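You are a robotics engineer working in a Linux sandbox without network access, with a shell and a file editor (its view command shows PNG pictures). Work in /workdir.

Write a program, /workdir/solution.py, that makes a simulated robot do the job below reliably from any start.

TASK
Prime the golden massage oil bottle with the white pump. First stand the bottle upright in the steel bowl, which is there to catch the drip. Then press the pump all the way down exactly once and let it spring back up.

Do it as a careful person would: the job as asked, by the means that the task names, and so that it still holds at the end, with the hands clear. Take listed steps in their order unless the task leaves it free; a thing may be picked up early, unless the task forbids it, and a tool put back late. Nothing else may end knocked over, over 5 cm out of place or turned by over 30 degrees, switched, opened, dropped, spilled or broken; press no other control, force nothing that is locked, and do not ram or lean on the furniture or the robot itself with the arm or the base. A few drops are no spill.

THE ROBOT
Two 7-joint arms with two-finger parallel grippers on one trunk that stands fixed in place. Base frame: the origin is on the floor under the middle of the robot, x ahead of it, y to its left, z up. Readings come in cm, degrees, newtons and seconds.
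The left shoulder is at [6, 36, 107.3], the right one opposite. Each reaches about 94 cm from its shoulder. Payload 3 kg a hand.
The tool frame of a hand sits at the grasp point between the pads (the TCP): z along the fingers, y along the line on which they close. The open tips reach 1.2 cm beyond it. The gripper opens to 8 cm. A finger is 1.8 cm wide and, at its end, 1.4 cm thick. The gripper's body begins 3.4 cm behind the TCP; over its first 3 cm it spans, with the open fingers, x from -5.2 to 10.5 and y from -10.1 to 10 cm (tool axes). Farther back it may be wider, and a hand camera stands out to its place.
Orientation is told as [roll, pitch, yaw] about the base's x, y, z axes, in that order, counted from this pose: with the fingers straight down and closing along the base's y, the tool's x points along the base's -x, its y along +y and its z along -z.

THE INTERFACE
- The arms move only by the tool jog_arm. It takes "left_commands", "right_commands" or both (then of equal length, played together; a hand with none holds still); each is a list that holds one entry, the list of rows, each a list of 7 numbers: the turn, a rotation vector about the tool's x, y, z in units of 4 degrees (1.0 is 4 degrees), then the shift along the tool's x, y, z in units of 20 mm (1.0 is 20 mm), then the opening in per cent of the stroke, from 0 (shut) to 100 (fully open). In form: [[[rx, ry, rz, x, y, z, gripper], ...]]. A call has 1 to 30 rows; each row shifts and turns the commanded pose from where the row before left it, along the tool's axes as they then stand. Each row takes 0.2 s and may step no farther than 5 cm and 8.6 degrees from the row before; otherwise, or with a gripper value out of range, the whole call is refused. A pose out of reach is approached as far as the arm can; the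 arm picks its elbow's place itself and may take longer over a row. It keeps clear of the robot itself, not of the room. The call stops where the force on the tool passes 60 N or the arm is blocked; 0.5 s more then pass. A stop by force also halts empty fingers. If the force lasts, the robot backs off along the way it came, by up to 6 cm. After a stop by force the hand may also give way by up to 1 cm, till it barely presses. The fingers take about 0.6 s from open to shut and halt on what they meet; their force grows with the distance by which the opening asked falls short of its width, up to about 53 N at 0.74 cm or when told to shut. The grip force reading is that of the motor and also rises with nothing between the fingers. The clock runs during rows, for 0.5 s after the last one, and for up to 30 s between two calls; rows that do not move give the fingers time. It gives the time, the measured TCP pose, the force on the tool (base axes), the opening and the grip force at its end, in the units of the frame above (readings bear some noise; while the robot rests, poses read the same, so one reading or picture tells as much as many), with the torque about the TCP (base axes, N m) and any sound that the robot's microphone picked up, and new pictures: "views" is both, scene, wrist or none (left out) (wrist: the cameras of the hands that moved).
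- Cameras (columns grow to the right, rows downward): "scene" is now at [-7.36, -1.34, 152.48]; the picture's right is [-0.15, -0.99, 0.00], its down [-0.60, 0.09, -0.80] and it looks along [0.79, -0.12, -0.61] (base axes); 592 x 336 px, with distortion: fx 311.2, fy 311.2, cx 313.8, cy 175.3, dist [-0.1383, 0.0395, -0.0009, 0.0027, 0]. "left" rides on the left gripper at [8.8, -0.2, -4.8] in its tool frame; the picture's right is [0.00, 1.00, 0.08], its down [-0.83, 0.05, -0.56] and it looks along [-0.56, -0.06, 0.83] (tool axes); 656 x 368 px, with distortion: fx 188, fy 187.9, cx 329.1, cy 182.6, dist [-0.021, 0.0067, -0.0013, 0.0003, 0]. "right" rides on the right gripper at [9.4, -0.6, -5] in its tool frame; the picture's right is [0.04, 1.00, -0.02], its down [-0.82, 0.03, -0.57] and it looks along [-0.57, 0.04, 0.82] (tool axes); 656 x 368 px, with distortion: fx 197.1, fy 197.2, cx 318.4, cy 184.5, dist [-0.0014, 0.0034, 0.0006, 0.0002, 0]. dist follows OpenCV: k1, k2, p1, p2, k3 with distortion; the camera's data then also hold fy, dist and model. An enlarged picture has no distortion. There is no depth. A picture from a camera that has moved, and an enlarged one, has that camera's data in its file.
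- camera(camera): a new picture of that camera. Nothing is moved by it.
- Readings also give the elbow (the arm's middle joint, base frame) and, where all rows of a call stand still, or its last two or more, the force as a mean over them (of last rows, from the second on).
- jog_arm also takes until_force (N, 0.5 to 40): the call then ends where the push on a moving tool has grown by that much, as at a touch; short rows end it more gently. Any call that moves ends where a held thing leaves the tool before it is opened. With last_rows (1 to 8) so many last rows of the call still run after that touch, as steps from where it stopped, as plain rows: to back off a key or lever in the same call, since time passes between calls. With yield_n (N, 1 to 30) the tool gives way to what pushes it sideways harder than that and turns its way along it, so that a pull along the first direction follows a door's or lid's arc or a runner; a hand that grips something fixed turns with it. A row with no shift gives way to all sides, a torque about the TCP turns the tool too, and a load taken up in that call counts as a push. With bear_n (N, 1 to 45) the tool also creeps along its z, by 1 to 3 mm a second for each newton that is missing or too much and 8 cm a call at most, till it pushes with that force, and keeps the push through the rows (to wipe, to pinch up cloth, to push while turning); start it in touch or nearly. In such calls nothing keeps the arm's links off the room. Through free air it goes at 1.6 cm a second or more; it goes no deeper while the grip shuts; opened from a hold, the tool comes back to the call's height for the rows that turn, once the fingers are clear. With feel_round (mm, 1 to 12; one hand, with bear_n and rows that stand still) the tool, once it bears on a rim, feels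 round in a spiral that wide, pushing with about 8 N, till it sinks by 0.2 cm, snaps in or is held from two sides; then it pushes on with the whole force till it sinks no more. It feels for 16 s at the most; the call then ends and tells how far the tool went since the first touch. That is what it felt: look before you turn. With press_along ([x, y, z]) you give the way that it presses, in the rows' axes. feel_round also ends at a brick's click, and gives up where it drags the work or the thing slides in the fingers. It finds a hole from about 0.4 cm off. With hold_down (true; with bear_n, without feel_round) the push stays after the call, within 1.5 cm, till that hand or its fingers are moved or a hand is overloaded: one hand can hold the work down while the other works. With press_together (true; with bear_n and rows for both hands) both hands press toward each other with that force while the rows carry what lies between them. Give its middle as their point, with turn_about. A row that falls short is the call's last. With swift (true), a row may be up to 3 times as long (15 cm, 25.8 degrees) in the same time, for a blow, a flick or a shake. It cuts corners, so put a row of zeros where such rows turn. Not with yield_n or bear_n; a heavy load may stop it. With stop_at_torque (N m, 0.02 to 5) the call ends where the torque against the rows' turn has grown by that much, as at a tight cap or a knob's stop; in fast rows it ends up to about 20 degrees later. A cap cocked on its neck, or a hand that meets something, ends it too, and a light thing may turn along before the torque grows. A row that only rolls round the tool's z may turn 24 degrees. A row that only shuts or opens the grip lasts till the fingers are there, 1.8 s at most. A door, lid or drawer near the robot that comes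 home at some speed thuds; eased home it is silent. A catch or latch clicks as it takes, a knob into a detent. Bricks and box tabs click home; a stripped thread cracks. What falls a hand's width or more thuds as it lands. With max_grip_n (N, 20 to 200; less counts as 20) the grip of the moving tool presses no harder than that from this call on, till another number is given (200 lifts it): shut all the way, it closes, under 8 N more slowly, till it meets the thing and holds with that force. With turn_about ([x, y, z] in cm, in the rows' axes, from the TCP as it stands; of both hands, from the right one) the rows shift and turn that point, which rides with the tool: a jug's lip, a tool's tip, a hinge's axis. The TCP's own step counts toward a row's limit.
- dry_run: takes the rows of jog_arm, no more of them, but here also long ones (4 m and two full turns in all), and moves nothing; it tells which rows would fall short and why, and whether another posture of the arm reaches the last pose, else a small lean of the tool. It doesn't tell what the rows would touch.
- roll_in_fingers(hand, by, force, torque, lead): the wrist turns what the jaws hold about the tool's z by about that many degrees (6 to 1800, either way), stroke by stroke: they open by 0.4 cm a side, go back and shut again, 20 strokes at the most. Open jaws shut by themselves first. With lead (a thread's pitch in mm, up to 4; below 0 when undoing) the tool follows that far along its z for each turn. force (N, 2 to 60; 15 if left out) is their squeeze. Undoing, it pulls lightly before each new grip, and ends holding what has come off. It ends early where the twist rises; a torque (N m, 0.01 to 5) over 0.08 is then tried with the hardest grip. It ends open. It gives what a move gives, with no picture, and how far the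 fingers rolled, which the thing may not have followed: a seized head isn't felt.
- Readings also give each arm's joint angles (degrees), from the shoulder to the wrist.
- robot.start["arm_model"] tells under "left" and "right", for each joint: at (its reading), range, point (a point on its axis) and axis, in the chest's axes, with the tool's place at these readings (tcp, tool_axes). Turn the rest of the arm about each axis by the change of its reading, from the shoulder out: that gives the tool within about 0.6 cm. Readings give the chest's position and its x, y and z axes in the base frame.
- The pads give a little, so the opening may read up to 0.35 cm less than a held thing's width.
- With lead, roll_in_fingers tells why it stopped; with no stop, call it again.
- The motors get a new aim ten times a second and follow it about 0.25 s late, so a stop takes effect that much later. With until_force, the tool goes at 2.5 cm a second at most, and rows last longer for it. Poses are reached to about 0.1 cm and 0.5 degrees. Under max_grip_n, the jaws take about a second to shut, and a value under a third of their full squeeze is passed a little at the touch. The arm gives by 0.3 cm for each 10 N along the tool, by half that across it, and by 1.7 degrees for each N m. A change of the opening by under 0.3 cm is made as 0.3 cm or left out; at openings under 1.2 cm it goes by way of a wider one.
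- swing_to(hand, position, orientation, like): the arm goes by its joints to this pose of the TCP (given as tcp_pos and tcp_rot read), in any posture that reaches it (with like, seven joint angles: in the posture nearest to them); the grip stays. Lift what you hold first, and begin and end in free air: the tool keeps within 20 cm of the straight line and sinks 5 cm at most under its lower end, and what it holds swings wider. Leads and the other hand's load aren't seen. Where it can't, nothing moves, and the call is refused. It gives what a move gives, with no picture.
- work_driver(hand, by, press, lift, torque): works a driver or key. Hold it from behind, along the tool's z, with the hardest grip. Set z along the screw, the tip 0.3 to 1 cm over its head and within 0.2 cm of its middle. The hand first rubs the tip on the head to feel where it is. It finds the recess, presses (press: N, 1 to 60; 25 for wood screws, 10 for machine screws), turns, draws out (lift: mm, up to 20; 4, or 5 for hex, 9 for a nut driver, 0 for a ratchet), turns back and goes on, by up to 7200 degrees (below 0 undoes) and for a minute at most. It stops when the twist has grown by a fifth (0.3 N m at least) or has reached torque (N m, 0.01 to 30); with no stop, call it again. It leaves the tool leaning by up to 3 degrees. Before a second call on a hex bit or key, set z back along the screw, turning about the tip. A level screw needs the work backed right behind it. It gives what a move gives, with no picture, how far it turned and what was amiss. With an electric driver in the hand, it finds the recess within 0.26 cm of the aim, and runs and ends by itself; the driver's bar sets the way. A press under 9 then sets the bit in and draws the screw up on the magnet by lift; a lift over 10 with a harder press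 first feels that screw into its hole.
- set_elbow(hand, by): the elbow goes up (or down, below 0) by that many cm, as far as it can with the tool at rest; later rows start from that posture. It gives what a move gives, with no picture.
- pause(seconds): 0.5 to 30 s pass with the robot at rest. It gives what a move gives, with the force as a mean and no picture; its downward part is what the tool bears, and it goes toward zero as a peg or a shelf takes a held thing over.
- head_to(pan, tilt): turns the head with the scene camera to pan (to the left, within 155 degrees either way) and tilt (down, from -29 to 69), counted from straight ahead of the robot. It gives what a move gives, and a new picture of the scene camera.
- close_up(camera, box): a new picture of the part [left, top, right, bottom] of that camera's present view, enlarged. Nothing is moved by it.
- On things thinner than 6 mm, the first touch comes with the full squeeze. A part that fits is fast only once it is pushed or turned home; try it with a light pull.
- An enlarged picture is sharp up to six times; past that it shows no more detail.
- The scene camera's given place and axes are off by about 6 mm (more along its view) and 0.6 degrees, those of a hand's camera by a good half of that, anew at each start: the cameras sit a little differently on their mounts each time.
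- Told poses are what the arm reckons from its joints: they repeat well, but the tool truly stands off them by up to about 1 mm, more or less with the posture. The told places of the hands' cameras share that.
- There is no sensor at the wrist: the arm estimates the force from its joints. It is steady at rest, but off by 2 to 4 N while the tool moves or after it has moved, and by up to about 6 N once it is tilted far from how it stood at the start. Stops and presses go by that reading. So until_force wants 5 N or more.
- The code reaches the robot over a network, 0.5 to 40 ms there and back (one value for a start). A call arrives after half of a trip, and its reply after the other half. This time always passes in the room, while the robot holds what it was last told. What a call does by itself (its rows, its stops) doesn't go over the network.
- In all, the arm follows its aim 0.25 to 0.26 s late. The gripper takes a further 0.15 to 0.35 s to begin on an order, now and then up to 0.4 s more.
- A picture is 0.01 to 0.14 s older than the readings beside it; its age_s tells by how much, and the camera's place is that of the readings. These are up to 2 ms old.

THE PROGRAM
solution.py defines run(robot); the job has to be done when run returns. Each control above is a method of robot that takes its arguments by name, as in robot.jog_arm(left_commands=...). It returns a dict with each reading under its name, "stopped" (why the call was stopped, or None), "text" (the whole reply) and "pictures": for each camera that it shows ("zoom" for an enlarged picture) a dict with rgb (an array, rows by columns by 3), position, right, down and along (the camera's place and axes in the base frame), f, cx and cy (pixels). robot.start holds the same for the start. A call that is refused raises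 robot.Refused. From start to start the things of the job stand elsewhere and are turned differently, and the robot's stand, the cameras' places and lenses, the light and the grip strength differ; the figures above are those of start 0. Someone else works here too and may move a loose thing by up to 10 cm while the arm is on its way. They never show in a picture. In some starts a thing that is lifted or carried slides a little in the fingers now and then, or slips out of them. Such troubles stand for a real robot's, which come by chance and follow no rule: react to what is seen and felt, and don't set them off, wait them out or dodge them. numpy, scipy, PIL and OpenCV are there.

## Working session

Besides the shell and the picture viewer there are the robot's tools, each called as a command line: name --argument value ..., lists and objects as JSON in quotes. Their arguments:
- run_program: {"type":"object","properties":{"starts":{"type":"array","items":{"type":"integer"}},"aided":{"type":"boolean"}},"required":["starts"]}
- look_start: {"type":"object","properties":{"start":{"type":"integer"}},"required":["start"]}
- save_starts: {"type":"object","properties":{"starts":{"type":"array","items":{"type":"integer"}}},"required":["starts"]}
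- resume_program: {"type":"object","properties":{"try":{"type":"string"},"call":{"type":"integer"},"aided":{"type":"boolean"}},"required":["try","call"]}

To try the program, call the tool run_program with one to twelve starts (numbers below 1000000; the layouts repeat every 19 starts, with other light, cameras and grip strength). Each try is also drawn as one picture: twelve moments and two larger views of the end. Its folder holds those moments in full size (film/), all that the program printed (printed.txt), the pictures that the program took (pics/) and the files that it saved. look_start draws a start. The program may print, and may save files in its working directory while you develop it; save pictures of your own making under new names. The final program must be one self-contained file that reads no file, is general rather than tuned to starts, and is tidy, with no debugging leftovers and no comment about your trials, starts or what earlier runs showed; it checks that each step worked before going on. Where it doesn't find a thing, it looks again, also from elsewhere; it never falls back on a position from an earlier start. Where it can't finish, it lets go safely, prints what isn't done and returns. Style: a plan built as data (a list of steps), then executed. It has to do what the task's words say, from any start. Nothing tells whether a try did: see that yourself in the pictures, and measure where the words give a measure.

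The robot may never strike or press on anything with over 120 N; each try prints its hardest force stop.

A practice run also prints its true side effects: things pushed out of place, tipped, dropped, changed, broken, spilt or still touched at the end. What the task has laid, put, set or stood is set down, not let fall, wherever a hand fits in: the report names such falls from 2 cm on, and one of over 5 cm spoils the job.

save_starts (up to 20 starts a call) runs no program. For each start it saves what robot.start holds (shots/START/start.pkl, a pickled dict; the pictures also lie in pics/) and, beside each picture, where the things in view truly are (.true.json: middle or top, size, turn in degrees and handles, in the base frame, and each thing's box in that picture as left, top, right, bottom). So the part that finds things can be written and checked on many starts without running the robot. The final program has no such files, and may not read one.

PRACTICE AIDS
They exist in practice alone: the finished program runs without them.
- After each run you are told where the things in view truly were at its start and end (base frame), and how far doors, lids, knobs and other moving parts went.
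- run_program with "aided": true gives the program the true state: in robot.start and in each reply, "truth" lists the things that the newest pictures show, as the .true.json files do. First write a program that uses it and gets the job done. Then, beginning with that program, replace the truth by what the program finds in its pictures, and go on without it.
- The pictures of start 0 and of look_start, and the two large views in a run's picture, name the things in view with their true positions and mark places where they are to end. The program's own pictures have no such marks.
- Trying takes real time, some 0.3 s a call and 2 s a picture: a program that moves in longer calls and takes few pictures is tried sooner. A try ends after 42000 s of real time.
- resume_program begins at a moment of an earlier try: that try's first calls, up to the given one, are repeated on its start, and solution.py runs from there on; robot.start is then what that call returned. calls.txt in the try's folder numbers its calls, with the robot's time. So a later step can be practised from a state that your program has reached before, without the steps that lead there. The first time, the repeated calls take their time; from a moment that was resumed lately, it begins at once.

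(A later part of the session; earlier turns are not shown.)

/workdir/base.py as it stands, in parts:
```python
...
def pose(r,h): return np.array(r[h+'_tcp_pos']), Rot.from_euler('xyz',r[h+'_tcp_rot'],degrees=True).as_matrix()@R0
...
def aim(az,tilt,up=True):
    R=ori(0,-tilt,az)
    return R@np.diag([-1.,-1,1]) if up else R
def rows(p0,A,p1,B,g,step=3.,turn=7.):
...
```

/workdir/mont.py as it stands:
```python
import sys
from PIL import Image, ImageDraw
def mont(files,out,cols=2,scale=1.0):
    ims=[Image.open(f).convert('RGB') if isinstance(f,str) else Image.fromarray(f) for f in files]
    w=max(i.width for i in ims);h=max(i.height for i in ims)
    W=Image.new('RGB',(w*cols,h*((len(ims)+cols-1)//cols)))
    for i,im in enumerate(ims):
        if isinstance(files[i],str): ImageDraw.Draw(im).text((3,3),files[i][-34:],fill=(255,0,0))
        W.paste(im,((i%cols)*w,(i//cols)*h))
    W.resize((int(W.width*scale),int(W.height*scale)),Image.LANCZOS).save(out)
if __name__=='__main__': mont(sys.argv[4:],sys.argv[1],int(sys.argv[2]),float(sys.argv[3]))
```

```bash
cd /workdir; cat > /tmp/c.py <<'E'
import pickle,json,os,numpy as np
for s in sorted(map(int,os.listdir('shots')),key=lambda s:(s%19,s)):
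    th={}
    for c in('scene','left','right'):
        for t in json.load(open(f'shots/{s}/pics/000_{c}.true.json'))['things']: th[t['name']]=t
    b,w=th['massage oil bottle'],th['rinsing bowl']
    print(s%19,s,b['centre'],b['size'],b['yaw'],w['centre'],w['size'])
E
python3 /tmp/c.py; python3 -c "import scipy,cv2,numpy,sys;print(scipy.__version__,cv2.__version__,numpy.__version__,sys.version)"
```

```text
0 0 [71.1, 3.8, 97.7] [8.0, 7.8, 13.7] 70.0 [79.5, -12.2, 94.4] [17.0, 16.2, 7.1]
0 19 [71.1, 3.8, 97.7] [8.0, 7.8, 13.7] 70.0 [79.5, -12.2, 94.4] [17.0, 16.2, 7.1]
0 1007 [71.1, 3.8, 97.7] [8.0, 7.8, 13.7] 70.0 [79.5, -12.3, 94.4] [17.0, 16.2, 7.1]
1 1 [76.4, 2.1, 97.4] [8.0, 7.8, 13.7] -76.0 [62.8, -11.8, 94.0] [17.0, 16.2, 7.1]
1 1008 [76.4, 2.1, 97.4] [8.0, 7.8, 13.7] -76.0 [62.8, -11.8, 94.0] [17.0, 16.2, 7.1]
2 2 [61.2, 10.6, 98.6] [8.0, 7.8, 13.7] -17.0 [70.1, -5.5, 95.3] [17.0, 16.2, 7.1]
2 1009 [61.2, 10.6, 98.6] [8.0, 7.8, 13.7] -17.0 [70.1, -5.5, 95.3] [17.0, 16.2, 7.1]
2 50010 [61.2, 10.6, 98.6] [8.0, 7.8, 13.7] -17.0 [70.1, -5.5, 95.3] [17.0, 16.2, 7.1]
3 3 [81.5, 3.1, 97.0] [8.0, 7.8, 13.7] 56.0 [79.3, -11.9, 93.7] [17.0, 16.2, 7.1]
3 50011 [81.5, 3.1, 97.0] [8.0, 7.8, 13.7] 56.0 [79.3, -11.9, 93.7] [17.0, 16.2, 7.1]
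4 4 [78.1, 6.6, 96.9] [8.0, 7.8, 13.7] 32.0 [76.8, -9.7, 93.6] [17.0, 16.2, 7.1]
4 50012 [78.1, 6.5, 96.9] [8.0, 7.8, 13.7] 32.0 [76.8, -9.7, 93.6] [17.0, 16.2, 7.1]
4 900015 [78.1, 6.5, 96.9] [8.0, 7.8, 13.7] 32.0 [76.8, -9.7, 93.6] [17.0, 16.2, 7.1]
5 5 [78.2, 5.5, 97.9] [8.0, 7.8, 13.7] 177.0 [68.1, -10.2, 94.6] [17.0, 16.2, 7.1]
5 50013 [78.2, 5.5, 97.9] [8.0, 7.8, 13.7] 177.0 [68.1, -10.2, 94.6] [17.0, 16.2, 7.1]
5 900016 [78.2, 5.5, 97.9] [8.0, 7.8, 13.7] 177.0 [68.1, -10.2, 94.6] [17.0, 16.2, 7.1]
6 6 [80.8, 14.3, 97.0] [8.0, 7.8, 13.7] -104.0 [73.3, -3.6, 93.7] [17.0, 16.2, 7.1]
6 50014 [80.8, 14.3, 97.0] [8.0, 7.8, 13.7] -104.0 [73.3, -3.6, 93.7] [17.0, 16.2, 7.1]
6 900017 [80.8, 14.3, 97.0] [8.0, 7.8, 13.7] -104.0 [73.3, -3.6, 93.7] [17.0, 16.2, 7.1]
7 7 [76.0, 13.0, 98.1] [8.0, 7.8, 13.7] -158.0 [73.2, -2.4, 94.8] [17.0, 16.2, 7.1]
7 900018 [76.0, 13.0, 98.1] [8.0, 7.8, 13.7] -158.0 [73.2, -2.4, 94.8] [17.0, 16.2, 7.1]
8 8 [76.2, -1.3, 97.6] [8.0, 7.8, 13.7] 160.0 [68.5, -16.3, 94.3] [17.0, 16.2, 7.1]
8 900019 [76.2, -1.3, 97.6] [8.0, 7.8, 13.7] 160.0 [68.5, -16.3, 94.3] [17.0, 16.2, 7.1]
9 9 [66.0, 11.6, 97.9] [8.0, 7.8, 13.7] -15.0 [80.5, 0.0, 94.6] [17.0, 16.2, 7.1]
10 10 [75.1, 7.9, 98.1] [8.0, 7.8, 13.7] 159.0 [67.6, -9.4, 94.7] [17.0, 16.2, 7.1]
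11 11 [68.1, 0.7, 97.8] [8.0, 7.8, 13.7] -1.0 [70.5, -14.8, 94.5] [17.0, 16.2, 7.1]
12 12 [70.6, 5.1, 98.8] [8.0, 7.8, 13.7] 98.0 [75.4, -9.4, 95.5] [17.0, 16.2, 7.1]
12 1000 [70.6, 5.1, 98.8] [8.0, 7.8, 13.7] 98.0 [75.4, -9.4, 95.5] [17.0, 16.2, 7.1]
13 13 [80.7, -5.1, 98.4] [8.0, 7.8, 13.7] 86.0 [69.4, -20.8, 95.1] [17.0, 16.2, 7.1]
13 1001 [80.7, -5.1, 98.4] [8.0, 7.8, 13.7] 86.0 [69.4, -20.8, 95.1] [17.0, 16.2, 7.1]
14 14 [76.6, 9.4, 97.8] [8.0, 7.8, 13.7] -163.0 [79.9, -6.2, 94.5] [17.0, 16.2, 7.1]
14 1002 [76.6, 9.5, 97.8] [8.0, 7.8, 13.7] -163.0 [79.9, -6.2, 94.5] [17.0, 16.2, 7.1]
15 15 [67.5, -1.3, 98.6] [8.0, 7.8, 13.7] -4.0 [76.8, -15.2, 95.2] [17.0, 16.2, 7.1]
15 1003 [67.5, -1.3, 98.6] [8.0, 7.8, 13.7] -4.0 [76.8, -15.2, 95.2] [17.0, 16.2, 7.1]
16 16 [65.4, 13.1, 98.7] [8.0, 7.8, 13.7] -163.0 [65.9, -3.5, 95.4] [17.0, 16.2, 7.1]
16 1004 [65.4, 13.1, 98.7] [8.0, 7.8, 13.7] -163.0 [65.9, -3.5, 95.4] [17.0, 16.2, 7.1]
17 17 [62.0, 4.7, 97.0] [8.0, 7.8, 13.7] 179.0 [70.9, -11.2, 93.7] [17.0, 16.2, 7.1]
17 1005 [62.0, 4.7, 97.0] [8.0, 7.8, 13.7] 179.0 [70.9, -11.2, 93.7] [17.0, 16.2, 7.1]
18 18 [71.3, -5.3, 97.2] [8.0, 7.8, 13.7] -171.0 [63.9, -21.5, 93.9] [17.0, 16.2, 7.1]
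18 1006 [71.3, -5.3, 97.2] [8.0, 7.8, 13.7] -171.0 [63.9, -21.5, 93.9] [17.0, 16.2, 7.1]
1.16.1 4.12.0 2.3.5 3.13.15 (main, Aug  5 2026, 12:25:43) [GCC 15.3.0]
```

```bash
cd /workdir; cat > aided.py <<'E'
SH={'left':np.array([6,36,107.3]),'right':np.array([6,-36,107.3])}
def wrap(a,p=360): return (a+p/2)%p-p/2
def radial(h,p): d=np.array(p)-SH[h]; return np.degrees(np.arctan2(d[1],d[0]))
def stretch(h,p,az,tilt):
    z=aim(az,tilt)[:,2]; d=np.array(p)-20.7*z-SH[h]; a=d@z
    return np.hypot(a,np.linalg.norm(d-a*z)-8.8)
class A:
    def __init__(s,robot): s.robot=robot; s.r=robot.start; s.log=[]; s.T={}; s.g={'left':100,'right':100}; s.upd(s.r)
    def upd(s,r):
        for t in r.get('truth',[]): s.T[t['name']]=t
    def keep(s,tag,r,cam):
        s.upd(r); s.log.append(dict(tag=tag,cam=cam,pic=list(r['pictures'].values())[0] if cam not in r['pictures'] else r['pictures'][cam],T=dict(s.T),r={k:v for k,v in s.r.items() if k not in('pictures','text','truth','arm_model')}))
        return s.log[-1]['pic']
    def look(s,tag,cam): return s.keep(tag,s.robot.camera(camera=cam),cam)
    def zoom(s,tag,cam,P,rad,pic): return s.keep(tag,zoom(s.robot,cam,P,rad,pic),cam)
    def jog(s,h,rw,tag='',**k):
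        s.r=r=s.robot.jog_arm(**{h+'_commands':rw},**k); s.upd(r)
        print(tag,r['time_s'],h,r[h+'_tcp_pos'],r[h+'_tcp_rot'],'F',r[h+'_wrist_force'],'w',r[h+'_width'],r[h+'_gripper_force'],r['stopped'],[l for l in r['text'].split('\n') if not l.startswith(('left_','right_','chest','head','time','left j','right j'))])
    def go(s,h,p1,B,g=None,step=3.,turn=7.,tag='',**k):
        if g is not None: s.g[h]=g
        p,A=pose(s.r,h); rw=rows(p,A,p1,B,s.g[h],step,turn)[0]
        for i in range(0,len(rw),30):
            s.jog(h,[rw[i:i+30]],tag,**k)
            if s.r['stopped']: break
    def shift(s,h,d,n=1,still=0,tag='',**k):
        p,A=pose(s.r,h); s.jog(h,[[[0,0,0,*map(float,A.T@np.array(d)/2/n),s.g[h]]]*n+[[0,0,0,0,0,0,s.g[h]]]*still],tag,**k)
    def head(s): return np.array(s.T['massage oil pump']['handles'][0])
    def bowl(s): return np.array(s.T['rinsing bowl']['centre'])
    def say(s): print('   truth',s.T['massage oil bottle']['centre'],s.T['massage oil bottle']['tilt'],s.head(),s.T['massage oil pump']['now'],s.bowl())
PARK={'left':([46,33,128],aim(-25,55)),'right':([46,-33,128],aim(25,55))}
def run(robot):
    a=A(robot)
    try: job(a,robot)
    finally: pickle.dump(a.log,open('log.pkl','wb'))
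def job(a,robot):
    rw=[[[0,0,-5.625,0,0,0,100]]*8]
    a.r=robot.jog_arm(left_commands=[[[0,0,5.,0,0,0,100]]*7],right_commands=[[[0,0,-5.,0,0,0,100]]*7])
    print(a.r['left_joint angles'],a.r['right_joint angles'])
    for h in PARK: a.go(h,*PARK[h],tag='park')
    a.r=robot.head_to(pan=0,tilt=35); a.keep('survey',a.r,'scene')
    for h in PARK: a.look('survey',h)
    b=a.head(); w=a.bowl(); a.say()
    noz=a.T['massage oil bottle']['yaw']-90
    C=[]
    for h in SH:
        for d in range(-70,71,5):
            az=radial(h,b)+d; off=abs(wrap(az-noz,180)); toward=abs(wrap(az-noz))>90
            if off>25: continue
            for tilt in (30,35,40,45,50):
                if toward and tilt>40: continue
                top=np.array([*w[:2],b[2]+9])
                st=max(stretch(h,b+[0,0,9],az,tilt),stretch(h,top,radial(h,top),tilt))
                C.append((max(0,st-67)**2+(d/20)**2+(off/12)**2+((tilt-40)/10)**2,h,az,tilt,st))
    C.sort(); print(C[:2]); _,h,az,tilt,_=C[0]; R=aim(az,tilt); o='left' if h=='right' else 'right'
    fw=np.array([np.cos(np.radians(az)),np.sin(np.radians(az)),0])
    for k in range(3):
        b=a.head()
        a.go(h,b+[0,0,12]-3.5*fw,R,tag='hover'); c=a.look('hover',h); a.say()
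        if np.linalg.norm(a.head()-b)>.3: continue
        a.zoom('hoverz',h,b,7,c); a.zoom('pads',h,pose(a.r,h)[0],3.6,c)
        a.go(h,b+[0,0,4]-3*fw,R,tag='pre'); c=a.look('pre',h); a.say()
        if np.linalg.norm(a.head()-b)>.3: continue
        g=b+[0,0,-.8]
        a.go(h,g,R,step=1,tag='at'); c=a.look('at',h); a.say()
        if np.linalg.norm(a.head()-b)<.3: break
    a.g[h]=0; a.shift(h,[0,0,0],still=2,tag='shut',max_grip_n=200)
    for dz in (1.5,3,5):
        a.shift(h,[0,0,dz],n=4,still=3,tag='lift')
    a.look('lifted',h); a.say()
    if a.r[h+'_width']<2: return
    for k in range(2):
        w=a.bowl(); top=np.array([*w[:2],g[2]+9.5]); R=aim(radial(h,top),tilt)
        a.go(h,top,R,step=1.5,turn=4,tag='over'); a.look('over',h); a.say()
        if np.linalg.norm(a.bowl()-w)<.3: break
    a.look('over',o); a.look('over','scene')
    if a.r[h+'_width']<2: return
    a.go(h,top-[0,0,7],R,step=1,tag='low'); a.look('low',h); a.say()
    for k in range(14):
        a.shift(h,[0,0,-.2],still=3,tag='down')
        if k>7: a.look('down',h); a.say()
        if a.T['massage oil pump']['now']>.05: break
    a.g[h]=100; a.shift(h,[0,0,0],tag='open')
    a.go(h,pose(a.r,h)[0]-R[:,2]*6,R,step=1,tag='back'); a.look('placed',h); a.say()
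    b=a.head(); t=np.radians(tilt)
    tip=R@np.array([-.8,0,.9])
    a.go(h,b+[0,0,1]-tip,R,g=0,step=1,tag='abovepump'); a.look('abovepump',h); a.say()
    f0=a.r[h+'_wrist_force'][2]
    for k in range(24):
        a.shift(h,[0,0,-.2],still=3,tag='press')
        if a.r[h+'_wrist_force'][2]-f0>42: break
    a.look('pressed',h); a.say(); c=a.look('pressed',o); a.zoom('pressedz',o,b,6,c)
    a.shift(h,[0,0,0],still=3,tag='hold')
    a.shift(h,[0,0,6],n=12,tag='up'); a.look('after',h); a.say()
    a.go(h,*PARK[h],tag='park')
E
cat base.py aided.py > solution.py
```

```text
(no output)
```

run_program --starts '[0]' --aided true

```text
start 0: the program ran to its end; ended at 91 s after 77 calls; force stops 0; side effects: none; picture: runs/005_start0/film.png
truly, at the start (base frame, cm): massage oil bottle middle [71.1, 3.8, 97.7], turned 70.0 degrees; rinsing bowl middle [79.5, -12.2, 94.4], turned 69.0 degrees; massage oil pump middle [71.7, 3.6, 107.7], slid to -0.0 (shut 0.0, open 1.3); massage stone middle [73.0, -32.9, 92.2], turned 105.0 degrees; measuring jug middle [75.5, 23.6, 98.1], turned -38.0 degrees; massage stone middle [74.6, -40.8, 92.4], turned 105.0 degrees; stone tray middle [75.1, -44.5, 91.6], turned 99.0 degrees
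truly, at the end (base frame, cm): massage oil bottle middle [79.6, -12.2, 98.2], turned 59.0 degrees; rinsing bowl middle [79.5, -12.2, 94.4], turned 69.0 degrees; massage oil pump middle [80.2, -12.5, 108.2], slid to -0.0 (shut 0.0, open 1.3); measuring jug middle [75.5, 23.6, 98.1], turned -38.0 degrees; massage stone middle [73.0, -32.9, 92.2], turned 105.0 degrees
truly, parts that move: massage oil pump slides from 0 (shut) to 13 (open) mm: -0 at the start, -0 to 13 on the way, -0 at the end; paraffin bath power switch turns from -7 (shut) to 7 (open) degrees: -7 at the start, -7 to -7 on the way, -7 at the end; paraffin bath lid turns from 0 (shut) to 92 (open) degrees: -0 at the start, -0 to -0 on the way, -0 at the end; stone heater dial turns from 0 (shut) to 140 (open) degrees: 0 at the start, 0 to 0 on the way, 0 at the end
 []
press 55.5 left [79.46, -12.17, 110.71] [0.0, 49.9, 146.2] F [-1.8, 1.3, 1.9] w 0.0 28.9 None []
press 56.9 left [79.45, -12.16, 110.62] [0.0, 50.0, 146.2] F [-2.0, 1.1, 4.4] w 0.0 28.8 None []
press 58.2 left [79.41, -12.14, 110.5] [0.0, 50.1, 146.2] F [-1.3, 0.9, 5.9] w 0.0 28.7 None []
press 59.5 left [79.44, -12.14, 110.42] [0.0, 50.1, 146.2] F [-2.6, 1.1, 7.4] w 0.0 29.3 None []
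press 60.9 left [79.39, -12.13, 110.31] [0.0, 50.2, 146.2] F [-2.0, 0.5, 9.2] w 0.0 28.8 None []
press 62.2 left [79.46, -12.21, 110.22] [0.0, 50.3, 146.2] F [-2.2, 1.2, 10.0] w 0.0 28.9 None []
press 63.5 left [79.39, -12.22, 110.15] [0.0, 50.4, 146.2] F [-1.9, 1.3, 10.9] w 0.0 29.2 None []
press 64.9 left [79.43, -12.2, 110.07] [0.0, 50.5, 146.2] F [-2.0, 0.9, 12.0] w 0.0 29.2 None []
press 66.2 left [79.4, -12.2, 109.96] [0.0, 50.6, 146.2] F [-1.2, 0.6, 13.4] w 0.0 28.7 None []
press 67.6 left [79.46, -12.18, 109.89] [0.0, 50.6, 146.2] F [-1.2, 0.7, 14.2] w 0.0 28.7 None []
press 68.9 left [79.43, -12.15, 109.81] [0.0, 50.7, 146.2] F [-1.0, 1.0, 16.2] w 0.0 28.7 None []
press 70.2 left [79.43, -12.13, 109.67] [0.0, 50.8, 146.2] F [-1.2, 0.3, 17.4] w 0.0 29.6 None []
press 71.6 left [79.44, -12.17, 109.59] [-0.1, 50.9, 146.2] F [-1.0, 0.6, 18.4] w 0.0 28.6 None []
press 72.9 left [79.39, -12.17, 109.53] [-0.1, 51.0, 146.2] F [-1.2, 1.2, 20.0] w 0.0 28.4 None []
press 74.2 left [79.39, -12.16, 109.42] [-0.1, 51.1, 146.2] F [-1.4, 1.1, 21.5] w 0.0 28.7 None []
press 75.6 left [79.42, -12.14, 109.37] [-0.1, 51.2, 146.2] F [-1.2, 0.7, 23.1] w 0.0 28.9 None []
press 76.9 left [79.37, -12.13, 109.36] [-0.1, 51.4, 146.2] F [-0.9, 0.3, 25.9] w 0.0 29.1 None []
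press 78.3 left [79.42, -12.16, 109.36] [-0.1, 51.6, 146.1] F [-1.6, 0.0, 27.9] w 0.0 28.6 None []
press 79.6 left [79.42, -12.14, 109.35] [-0.1, 51.7, 146.1] F [-1.5, 0.0, 30.5] w 0.0 29.2 None []
press 80.9 left [79.37, -12.11, 109.35] [-0.1, 51.9, 146.1] F [-1.3, 0.2, 32.1] w 0.0 28.8 None []
press 82.3 left [79.37, -12.1, 109.35] [-0.1, 52.0, 146.1] F [-1.3, 0.3, 34.5] w 0.0 28.1 None []
   truth [79.6, -12.2, 98.2] 0 [ 79.6 -12.2 108. ] 1.3 [ 79.5 -12.2  94.4]
hold 83.8 left [79.37, -12.1, 109.35] [-0.1, 52.0, 146.1] F [-1.3, 0.3, 34.5] w 0.0 28.8 None []
up 86.7 left [79.58, -12.29, 112.67] [0.0, 49.9, 146.3] F [-2.2, 1.3, 0.2] w 0.0 28.5 None []
   truth [79.6, -12.2, 98.2] 0 [ 79.6 -12.2 109.3] -0.0 [ 79.5 -12.2  94.4]
park 91.3 left [45.85, 32.88, 127.93] [-0.2, 55.0, 154.8] F [-1.5, 2.5, -0.3] w 0.0 28.9 None []
```

```bash
cd /workdir; cat $(ls -d runs/* | tail -1)/printed.txt
```

```text
[15.1, -2.8, 6.2, 84.3, 0.3, 98.7, -119.1] [9.6, -3.5, 1.0, 91.8, -0.1, 91.9, -129.9]
park 5.0 left [45.87, 32.98, 127.92] [-0.1, 55.3, 155.3] F [-1.1, 0.1, 2.1] w 8.0 0.2 None []
park 8.1 right [45.96, -33.1, 127.98] [0.5, 55.4, -154.7] F [0.9, 0.0, 0.9] w 8.0 0.0 None []
   truth [71.1, 3.8, 97.7] 0 [ 71.1   3.8 108.8] -0.0 [ 79.5 -12.2  94.4]
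[(np.float64(3.4443342164796413), 'left', np.float64(-21.318088139651746), 50, np.float64(68.53940548325296)), (np.float64(3.6469792261776792), 'left', np.float64(-26.318088139651746), 50, np.float64(68.53940548325296))]
hover 12.5 left [67.9, 5.03, 120.78] [-0.1, 49.7, 158.5] F [-1.0, 2.2, 1.3] w 8.0 0.0 None []
   truth [71.1, 3.8, 97.7] 0 [ 71.1   3.8 108.8] -0.0 [ 79.5 -12.2  94.4]
pre 13.8 left [68.3, 4.89, 112.78] [0.3, 50.5, 159.3] F [-1.0, 2.1, 2.5] w 8.0 0.1 None []
   truth [71.1, 3.8, 97.7] 0 [ 71.1   3.8 108.8] -0.0 [ 79.5 -12.2  94.4]
at 15.8 left [71.1, 3.75, 107.98] [-0.2, 49.7, 158.4] F [-1.9, 1.7, 0.1] w 8.0 0.0 None []
   truth [71.1, 3.8, 97.7] 0 [ 71.1   3.8 108.8] -0.0 [ 79.5 -12.2  94.4]
shut 17.6 left [71.11, 3.81, 108.03] [0.0, 49.6, 158.6] F [-0.7, 2.1, 0.0] w 3.0 52.9 None []
lift 19.5 left [71.12, 3.77, 109.52] [-0.2, 49.6, 158.4] F [-2.7, 1.2, -5.5] w 3.0 52.6 None []
lift 21.4 left [71.07, 3.82, 112.48] [-0.2, 49.6, 158.4] F [-0.3, 1.1, -4.8] w 3.0 53.0 None []
lift 23.4 left [71.02, 3.81, 117.51] [-0.2, 49.6, 158.4] F [-0.4, 2.0, -5.0] w 3.0 52.7 None []
   truth [71.0, 3.8, 107.2] 0 [ 71.    3.8 118.3] -0.0 [ 79.5 -12.2  94.4]
over 26.6 left [79.53, -12.2, 117.6] [0.2, 50.2, 147.0] F [-2.7, 1.8, -3.5] w 3.0 52.8 None []
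   truth [79.6, -12.3, 107.3] 1 [ 79.5 -12.2 118.3] -0.0 [ 79.5 -12.2  94.4]
low 28.8 left [79.53, -12.19, 110.46] [-0.4, 50.0, 146.5] F [-1.2, 0.0, -4.1] w 3.0 53.1 None []
   truth [79.6, -12.2, 100.2] 0 [ 79.5 -12.2 111.2] -0.0 [ 79.5 -12.2  94.4]
down 30.2 left [79.61, -12.25, 110.25] [-0.4, 49.9, 146.5] F [-1.4, -0.6, -3.9] w 3.0 52.5 None []
down 31.6 left [79.57, -12.17, 110.02] [-0.4, 49.9, 146.5] F [-1.1, -0.8, -4.2] w 3.0 53.1 None []
down 32.9 left [79.55, -12.21, 109.86] [-0.4, 49.9, 146.5] F [-0.9, -0.1, -3.7] w 3.0 53.8 None []
down 34.2 left [79.52, -12.23, 109.68] [-0.4, 49.9, 146.5] F [-0.5, 0.0, -4.0] w 3.0 52.8 None []
down 35.6 left [79.56, -12.22, 109.43] [-0.4, 49.9, 146.5] F [-0.4, -1.1, -5.0] w 3.0 53.4 None []
down 36.9 left [79.6, -12.25, 109.27] [-0.4, 49.9, 146.5] F [-1.1, -0.6, -4.8] w 3.0 53.6 None []
down 38.2 left [79.56, -12.19, 109.05] [-0.4, 49.9, 146.5] F [-0.7, 0.4, -4.2] w 3.0 52.8 None []
down 39.6 left [79.53, -12.25, 108.81] [-0.4, 49.9, 146.5] F [-1.0, 0.1, -3.3] w 3.0 53.0 None []
down 40.9 left [79.6, -12.25, 108.66] [-0.4, 49.9, 146.5] F [-1.5, 0.3, -3.2] w 3.0 53.0 None []
   truth [79.6, -12.2, 98.4] 0 [ 79.6 -12.3 109.4] -0.0 [ 79.5 -12.2  94.4]
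down 42.3 left [79.57, -12.23, 108.53] [-0.4, 49.9, 146.5] F [-0.9, 1.2, -1.0] w 3.0 53.2 None []
   truth [79.6, -12.2, 98.3] 0 [ 79.5 -12.2 109.3] -0.0 [ 79.5 -12.2  94.4]
down 43.7 left [79.58, -12.21, 108.5] [-0.3, 49.9, 146.6] F [-0.1, 1.6, 3.5] w 3.0 53.2 None []
   truth [79.6, -12.2, 98.2] 0 [ 79.6 -12.2 109.3] 0.03 [ 79.5 -12.2  94.4]
down 45.1 left [79.58, -12.2, 108.37] [-0.2, 49.9, 146.6] F [0.4, 1.9, 5.3] w 3.0 53.1 None []
   truth [79.6, -12.2, 98.2] 0 [ 79.6 -12.2 109.1] 0.17 [ 79.5 -12.2  94.4]
open 46.8 left [79.56, -12.22, 108.36] [0.0, 49.8, 146.7] F [0.2, 1.5, 1.4] w 7.96 0.0 None []
back 48.5 left [75.74, -9.65, 111.92] [-0.1, 50.1, 146.8] F [-1.1, 0.5, -0.2] w 7.96 0.0 None []
   truth [79.6, -12.2, 98.2] 0 [ 79.6 -12.2 109.3] -0.0 [ 79.5 -12.2  94.4]
abovepump 50.1 left [79.4, -12.16, 111.54] [0.0, 49.9, 146.2] F [-2.2, 1.9, 1.1] w 0.0 28.8 None []
   truth [79.6, -12.2, 98.2] 0 [ 79.6 -12.2 109.3] -0.0 [ 79.5 -12.2  94.4]
press 51.5 left [79.4, -12.15, 111.31] [0.0, 49.9, 146.2] F [-2.7, 1.3, 2.0] w 0.0 29.0 None []
press 52.8 left [79.4, -12.15, 111.09] [0.0, 49.9, 146.2] F [-2.1, 1.3, 2.4] w 0.0 28.8 None []
press 54.2 left [79.43, -12.16, 110.88] [0.0, 49.9, 146.2] F [-2.1, 0.7, 1.4] w 0.0 29.1 None []
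press 55.5 left [79.46, -12.17, 110.71] [0.0, 49.9, 146.2] F [-1.8, 1.3, 1.9] w 0.0 28.9 None []
press 56.9 left [79.45, -12.16, 110.62] [0.0, 50.0, 146.2] F [-2.0, 1.1, 4.4] w 0.0 28.8 None []
press 58.2 left [79.41, -12.14, 110.5] [0.0, 50.1, 146.2] F [-1.3, 0.9, 5.9] w 0.0 28.7 None []
press 59.5 left [79.44, -12.14, 110.42] [0.0, 50.1, 146.2] F [-2.6, 1.1, 7.4] w 0.0 29.3 None []
press 60.9 left [79.39, -12.13, 110.31] [0.0, 50.2, 146.2] F [-2.0, 0.5, 9.2] w 0.0 28.8 None []
press 62.2 left [79.46, -12.21, 110.22] [0.0, 50.3, 146.2] F [-2.2, 1.2, 10.0] w 0.0 28.9 None []
press 63.5 left [79.39, -12.22, 110.15] [0.0, 50.4, 146.2] F [-1.9, 1.3, 10.9] w 0.0 29.2 None []
press 64.9 left [79.43, -12.2, 110.07] [0.0, 50.5, 146.2] F [-2.0, 0.9, 12.0] w 0.0 29.2 None []
press 66.2 left [79.4, -12.2, 109.96] [0.0, 50.6, 146.2] F [-1.2, 0.6, 13.4] w 0.0 28.7 None []
press 67.6 left [79.46, -12.18, 109.89] [0.0, 50.6, 146.2] F [-1.2, 0.7, 14.2] w 0.0 28.7 None []
press 68.9 left [79.43, -12.15, 109.81] [0.0, 50.7, 146.2] F [-1.0, 1.0, 16.2] w 0.0 28.7 None []
press 70.2 left [79.43, -12.13, 109.67] [0.0, 50.8, 146.2] F [-1.2, 0.3, 17.4] w 0.0 29.6 None []
press 71.6 left [79.44, -12.17, 109.59] [-0.1, 50.9, 146.2] F [-1.0, 0.6, 18.4] w 0.0 28.6 None []
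press 72.9 left [79.39, -12.17, 109.53] [-0.1, 51.0, 146.2] F [-1.2, 1.2, 20.0] w 0.0 28.4 None []
press 74.2 left [79.39, -12.16, 109.42] [-0.1, 51.1, 146.2] F [-1.4, 1.1, 21.5] w 0.0 28.7 None []
press 75.6 left [79.42, -12.14, 109.37] [-0.1, 51.2, 146.2] F [-1.2, 0.7, 23.1] w 0.0 28.9 None []
press 76.9 left [79.37, -12.13, 109.36] [-0.1, 51.4, 146.2] F [-0.9, 0.3, 25.9] w 0.0 29.1 None []
press 78.3 left [79.42, -12.16, 109.36] [-0.1, 51.6, 146.1] F [-1.6, 0.0, 27.9] w 0.0 28.6 None []
press 79.6 left [79.42, -12.14, 109.35] [-0.1, 51.7, 146.1] F [-1.5, 0.0, 30.5] w 0.0 29.2 None []
press 80.9 left [79.37, -12.11, 109.35] [-0.1, 51.9, 146.1] F [-1.3, 0.2, 32.1] w 0.0 28.8 None []
press 82.3 left [79.37, -12.1, 109.35] [-0.1, 52.0, 146.1] F [-1.3, 0.3, 34.5] w 0.0 28.1 None []
   truth [79.6, -12.2, 98.2] 0 [ 79.6 -12.2 108. ] 1.3 [ 79.5 -12.2  94.4]
hold 83.8 left [79.37, -12.1, 109.35] [-0.1, 52.0, 146.1] F [-1.3, 0.3, 34.5] w 0.0 28.8 None []
up 86.7 left [79.58, -12.29, 112.67] [0.0, 49.9, 146.3] F [-2.2, 1.3, 0.2] w 0.0 28.5 None []
   truth [79.6, -12.2, 98.2] 0 [ 79.6 -12.2 109.3] -0.0 [ 79.5 -12.2  94.4]
park 91.3 left [45.85, 32.88, 127.93] [-0.2, 55.0, 154.8] F [-1.5, 2.5, -0.3] w 0.0 28.9 None []
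```

```bash
cd /workdir; cat > showlog.py <<'E'
import pickle,sys,glob,cv2
from mont import mont
cols=int(sys.argv[1]); sc=float(sys.argv[2]); tags=sys.argv[3].split(',')
ims=[]
for f in sys.argv[4:]:
    for l in pickle.load(open(f+'/log.pkl','rb')):
        if tags==['all'] or l['tag'] in tags:
            im=l['pic']['rgb'].copy(); cv2.putText(im,f"{f.split('/')[-1]} {l['tag']} {l['cam']}",(5,20),0,.6,(255,0,0),2); ims.append(im)
mont(ims,'/tmp/m.png',cols,sc)
E
python3 showlog.py 3 0.9 survey,hover,hoverz,pads,pre,at,over,low,abovepump,pressed,pressedz runs/005_start0
```

```text
(no output)
```

View /tmp/m.png

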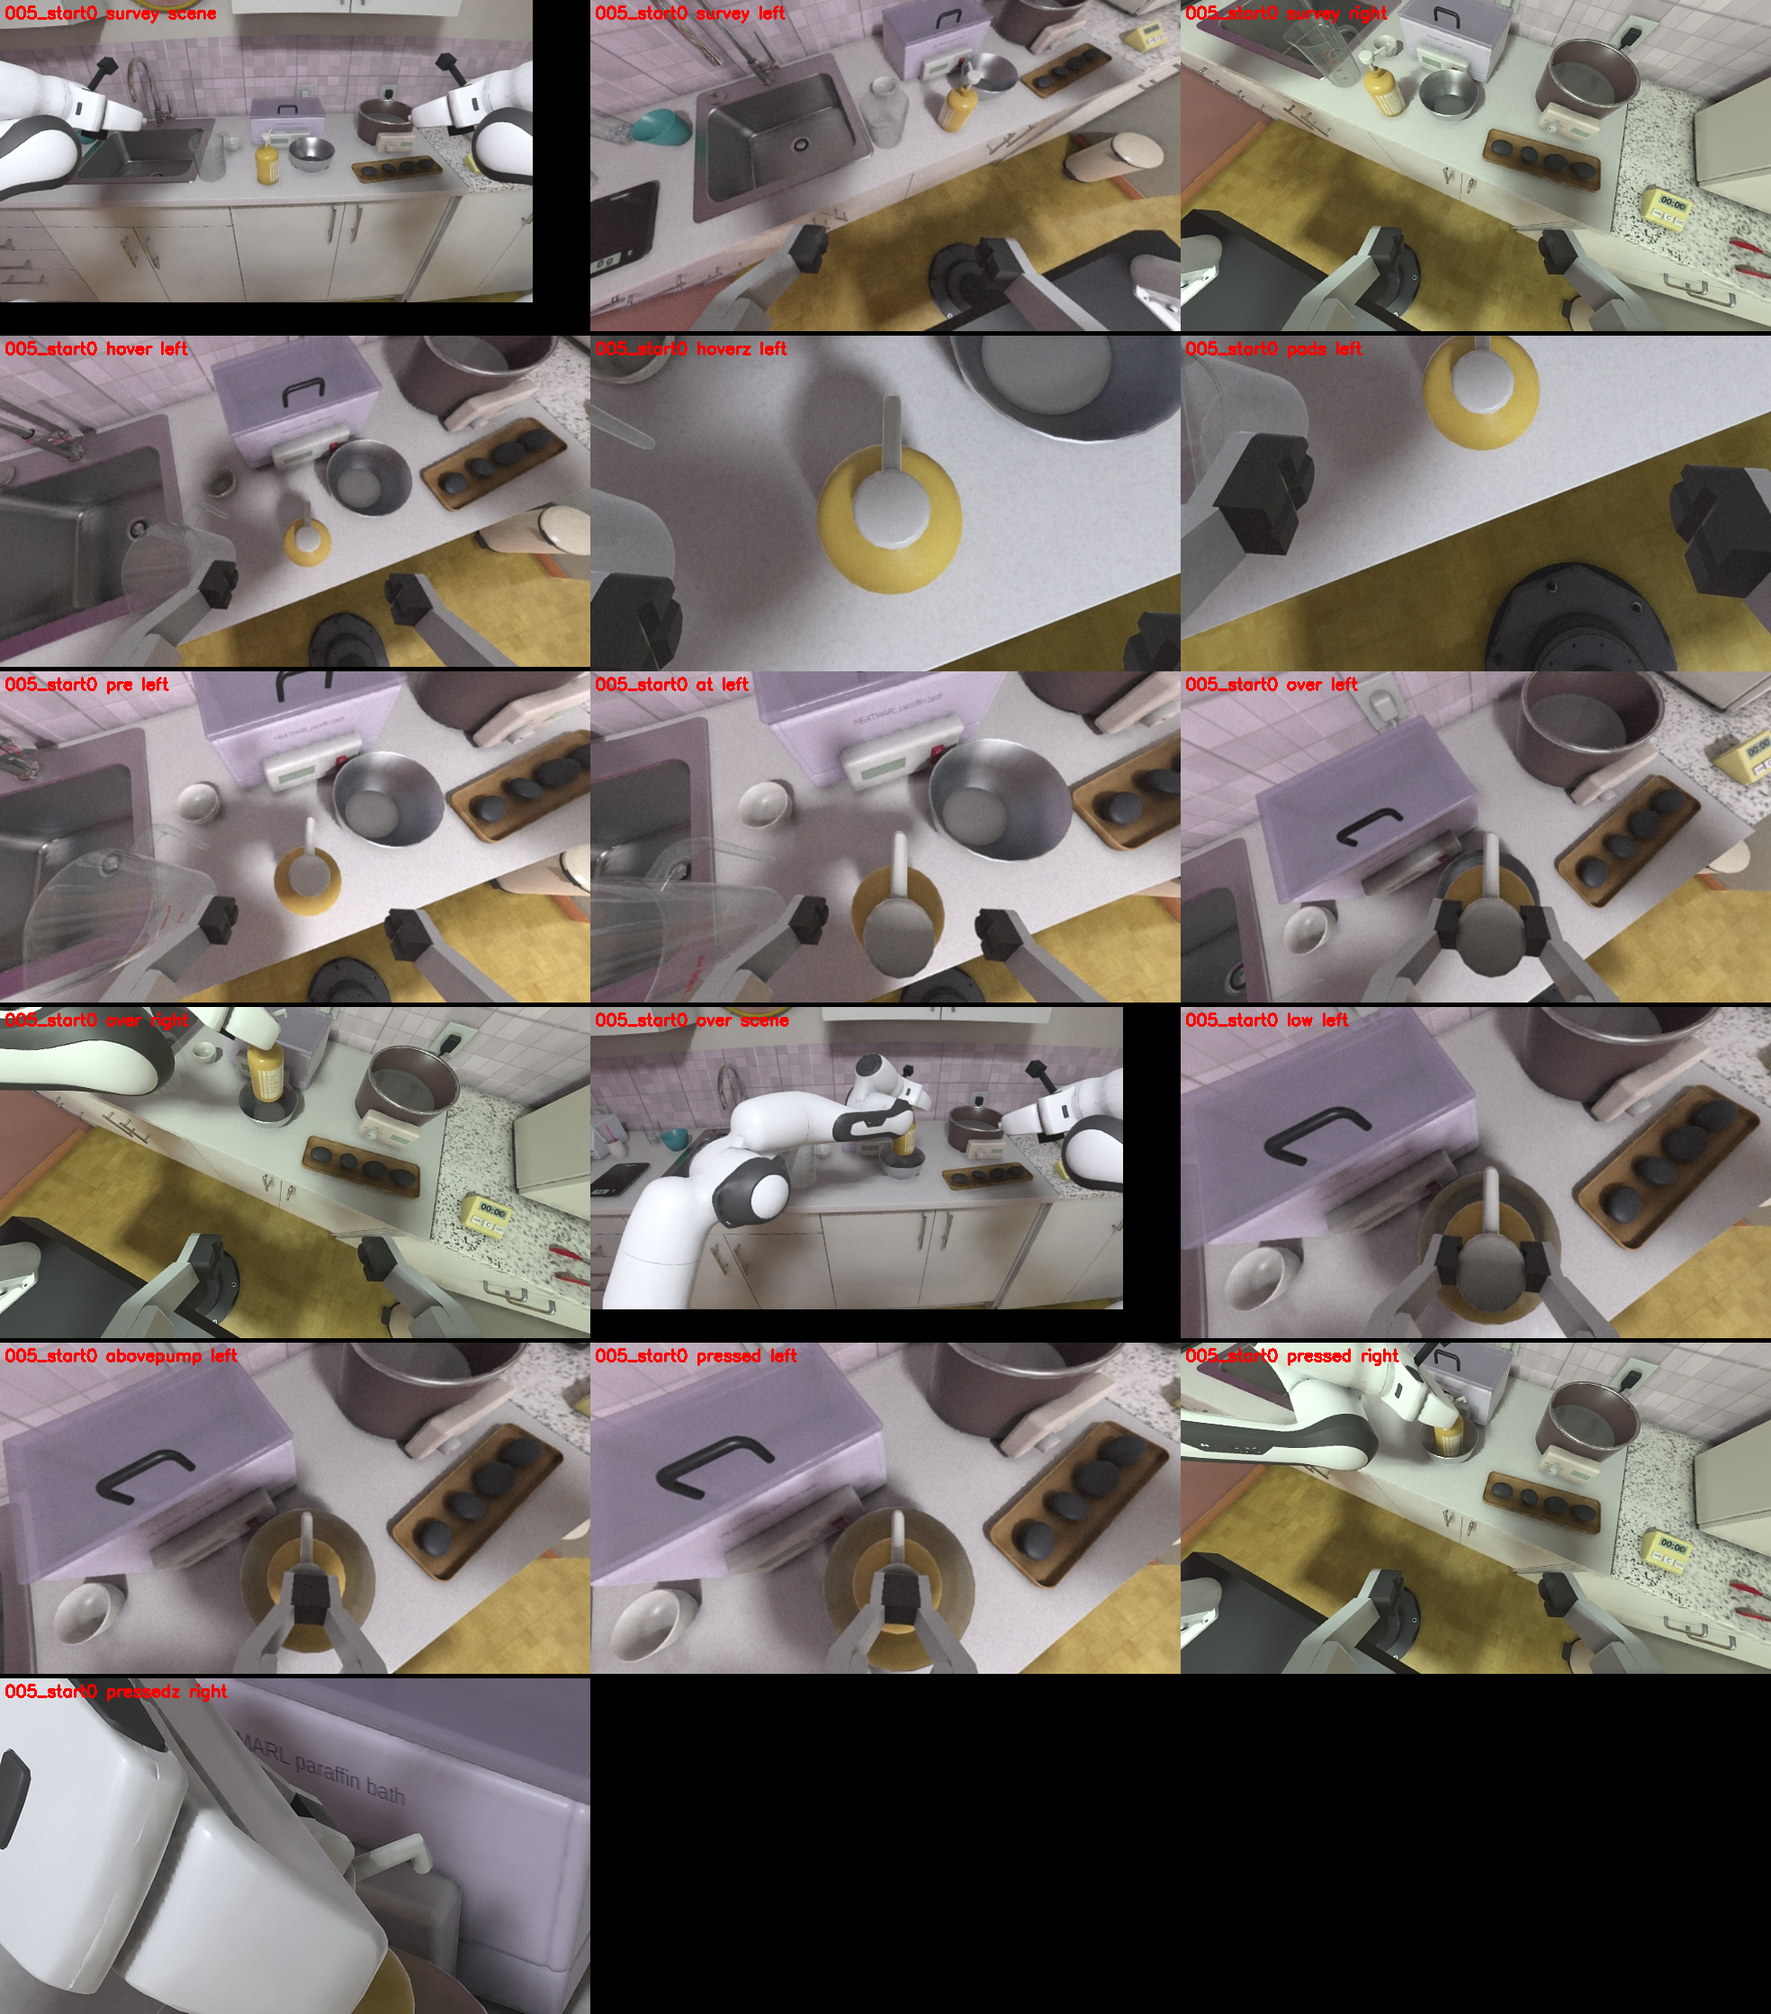

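```bash
cd /workdir; python3 - <<'E'
s=open('aided.py').read()
s=s.replace("""    try: job(a,robot)
""","""    import contextlib
    try:
        with open('out.txt','w') as f, contextlib.redirect_stdout(f): job(a,robot)
""")
s=s.replace("""a.keep('survey',a.r,'scene')
    for h in PARK: a.look('survey',h)
""","""c=a.keep('survey',a.r,'scene')
    m=(a.head()+a.bowl())/2-[0,0,2]; a.zoom('surveyz','scene',m,14,c)
    for h in PARK: c=a.look('survey',h)
""")
s=s.replace("a.zoom('pads',h,pose(a.r,h)[0],3.6,c)","a.zoom('pads',h,pose(a.r,h)[0],4.2,c)")
s=s.replace("""    for k in range(14):
        a.shift(h,[0,0,-.2],still=3,tag='down')
        if k>7: a.look('down',h); a.say()
        if a.T['massage oil pump']['now']>.05: break
""","""    f0=a.r[h+'_wrist_force'][2]
    for k in range(14):
        a.shift(h,[0,0,-.25],still=3,tag='down')
        if a.r[h+'_wrist_force'][2]-f0>3: break
""")
s=s.replace("""    for k in range(24):
        a.shift(h,[0,0,-.2],still=3,tag='press')""","""    for k in range(12):
        a.shift(h,[0,0,-.5],n=2,still=3,tag='press')""")
s=s.replace("; c=a.look('pressed',o); a.zoom('pressedz',o,b,6,c)","")
s=s.replace("a.look('placed',h); a.say()","c=a.look('placed',h); a.say(); a.zoom('placedz',h,a.head(),6,c)")
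s=s.replace("; a.look('abovepump',h); a.say()","").replace("; a.look('after',h); a.say()","")
open('aided.py','w').write(s)
E
cat base.py aided.py > solution.py
```

```text
(no output)
```

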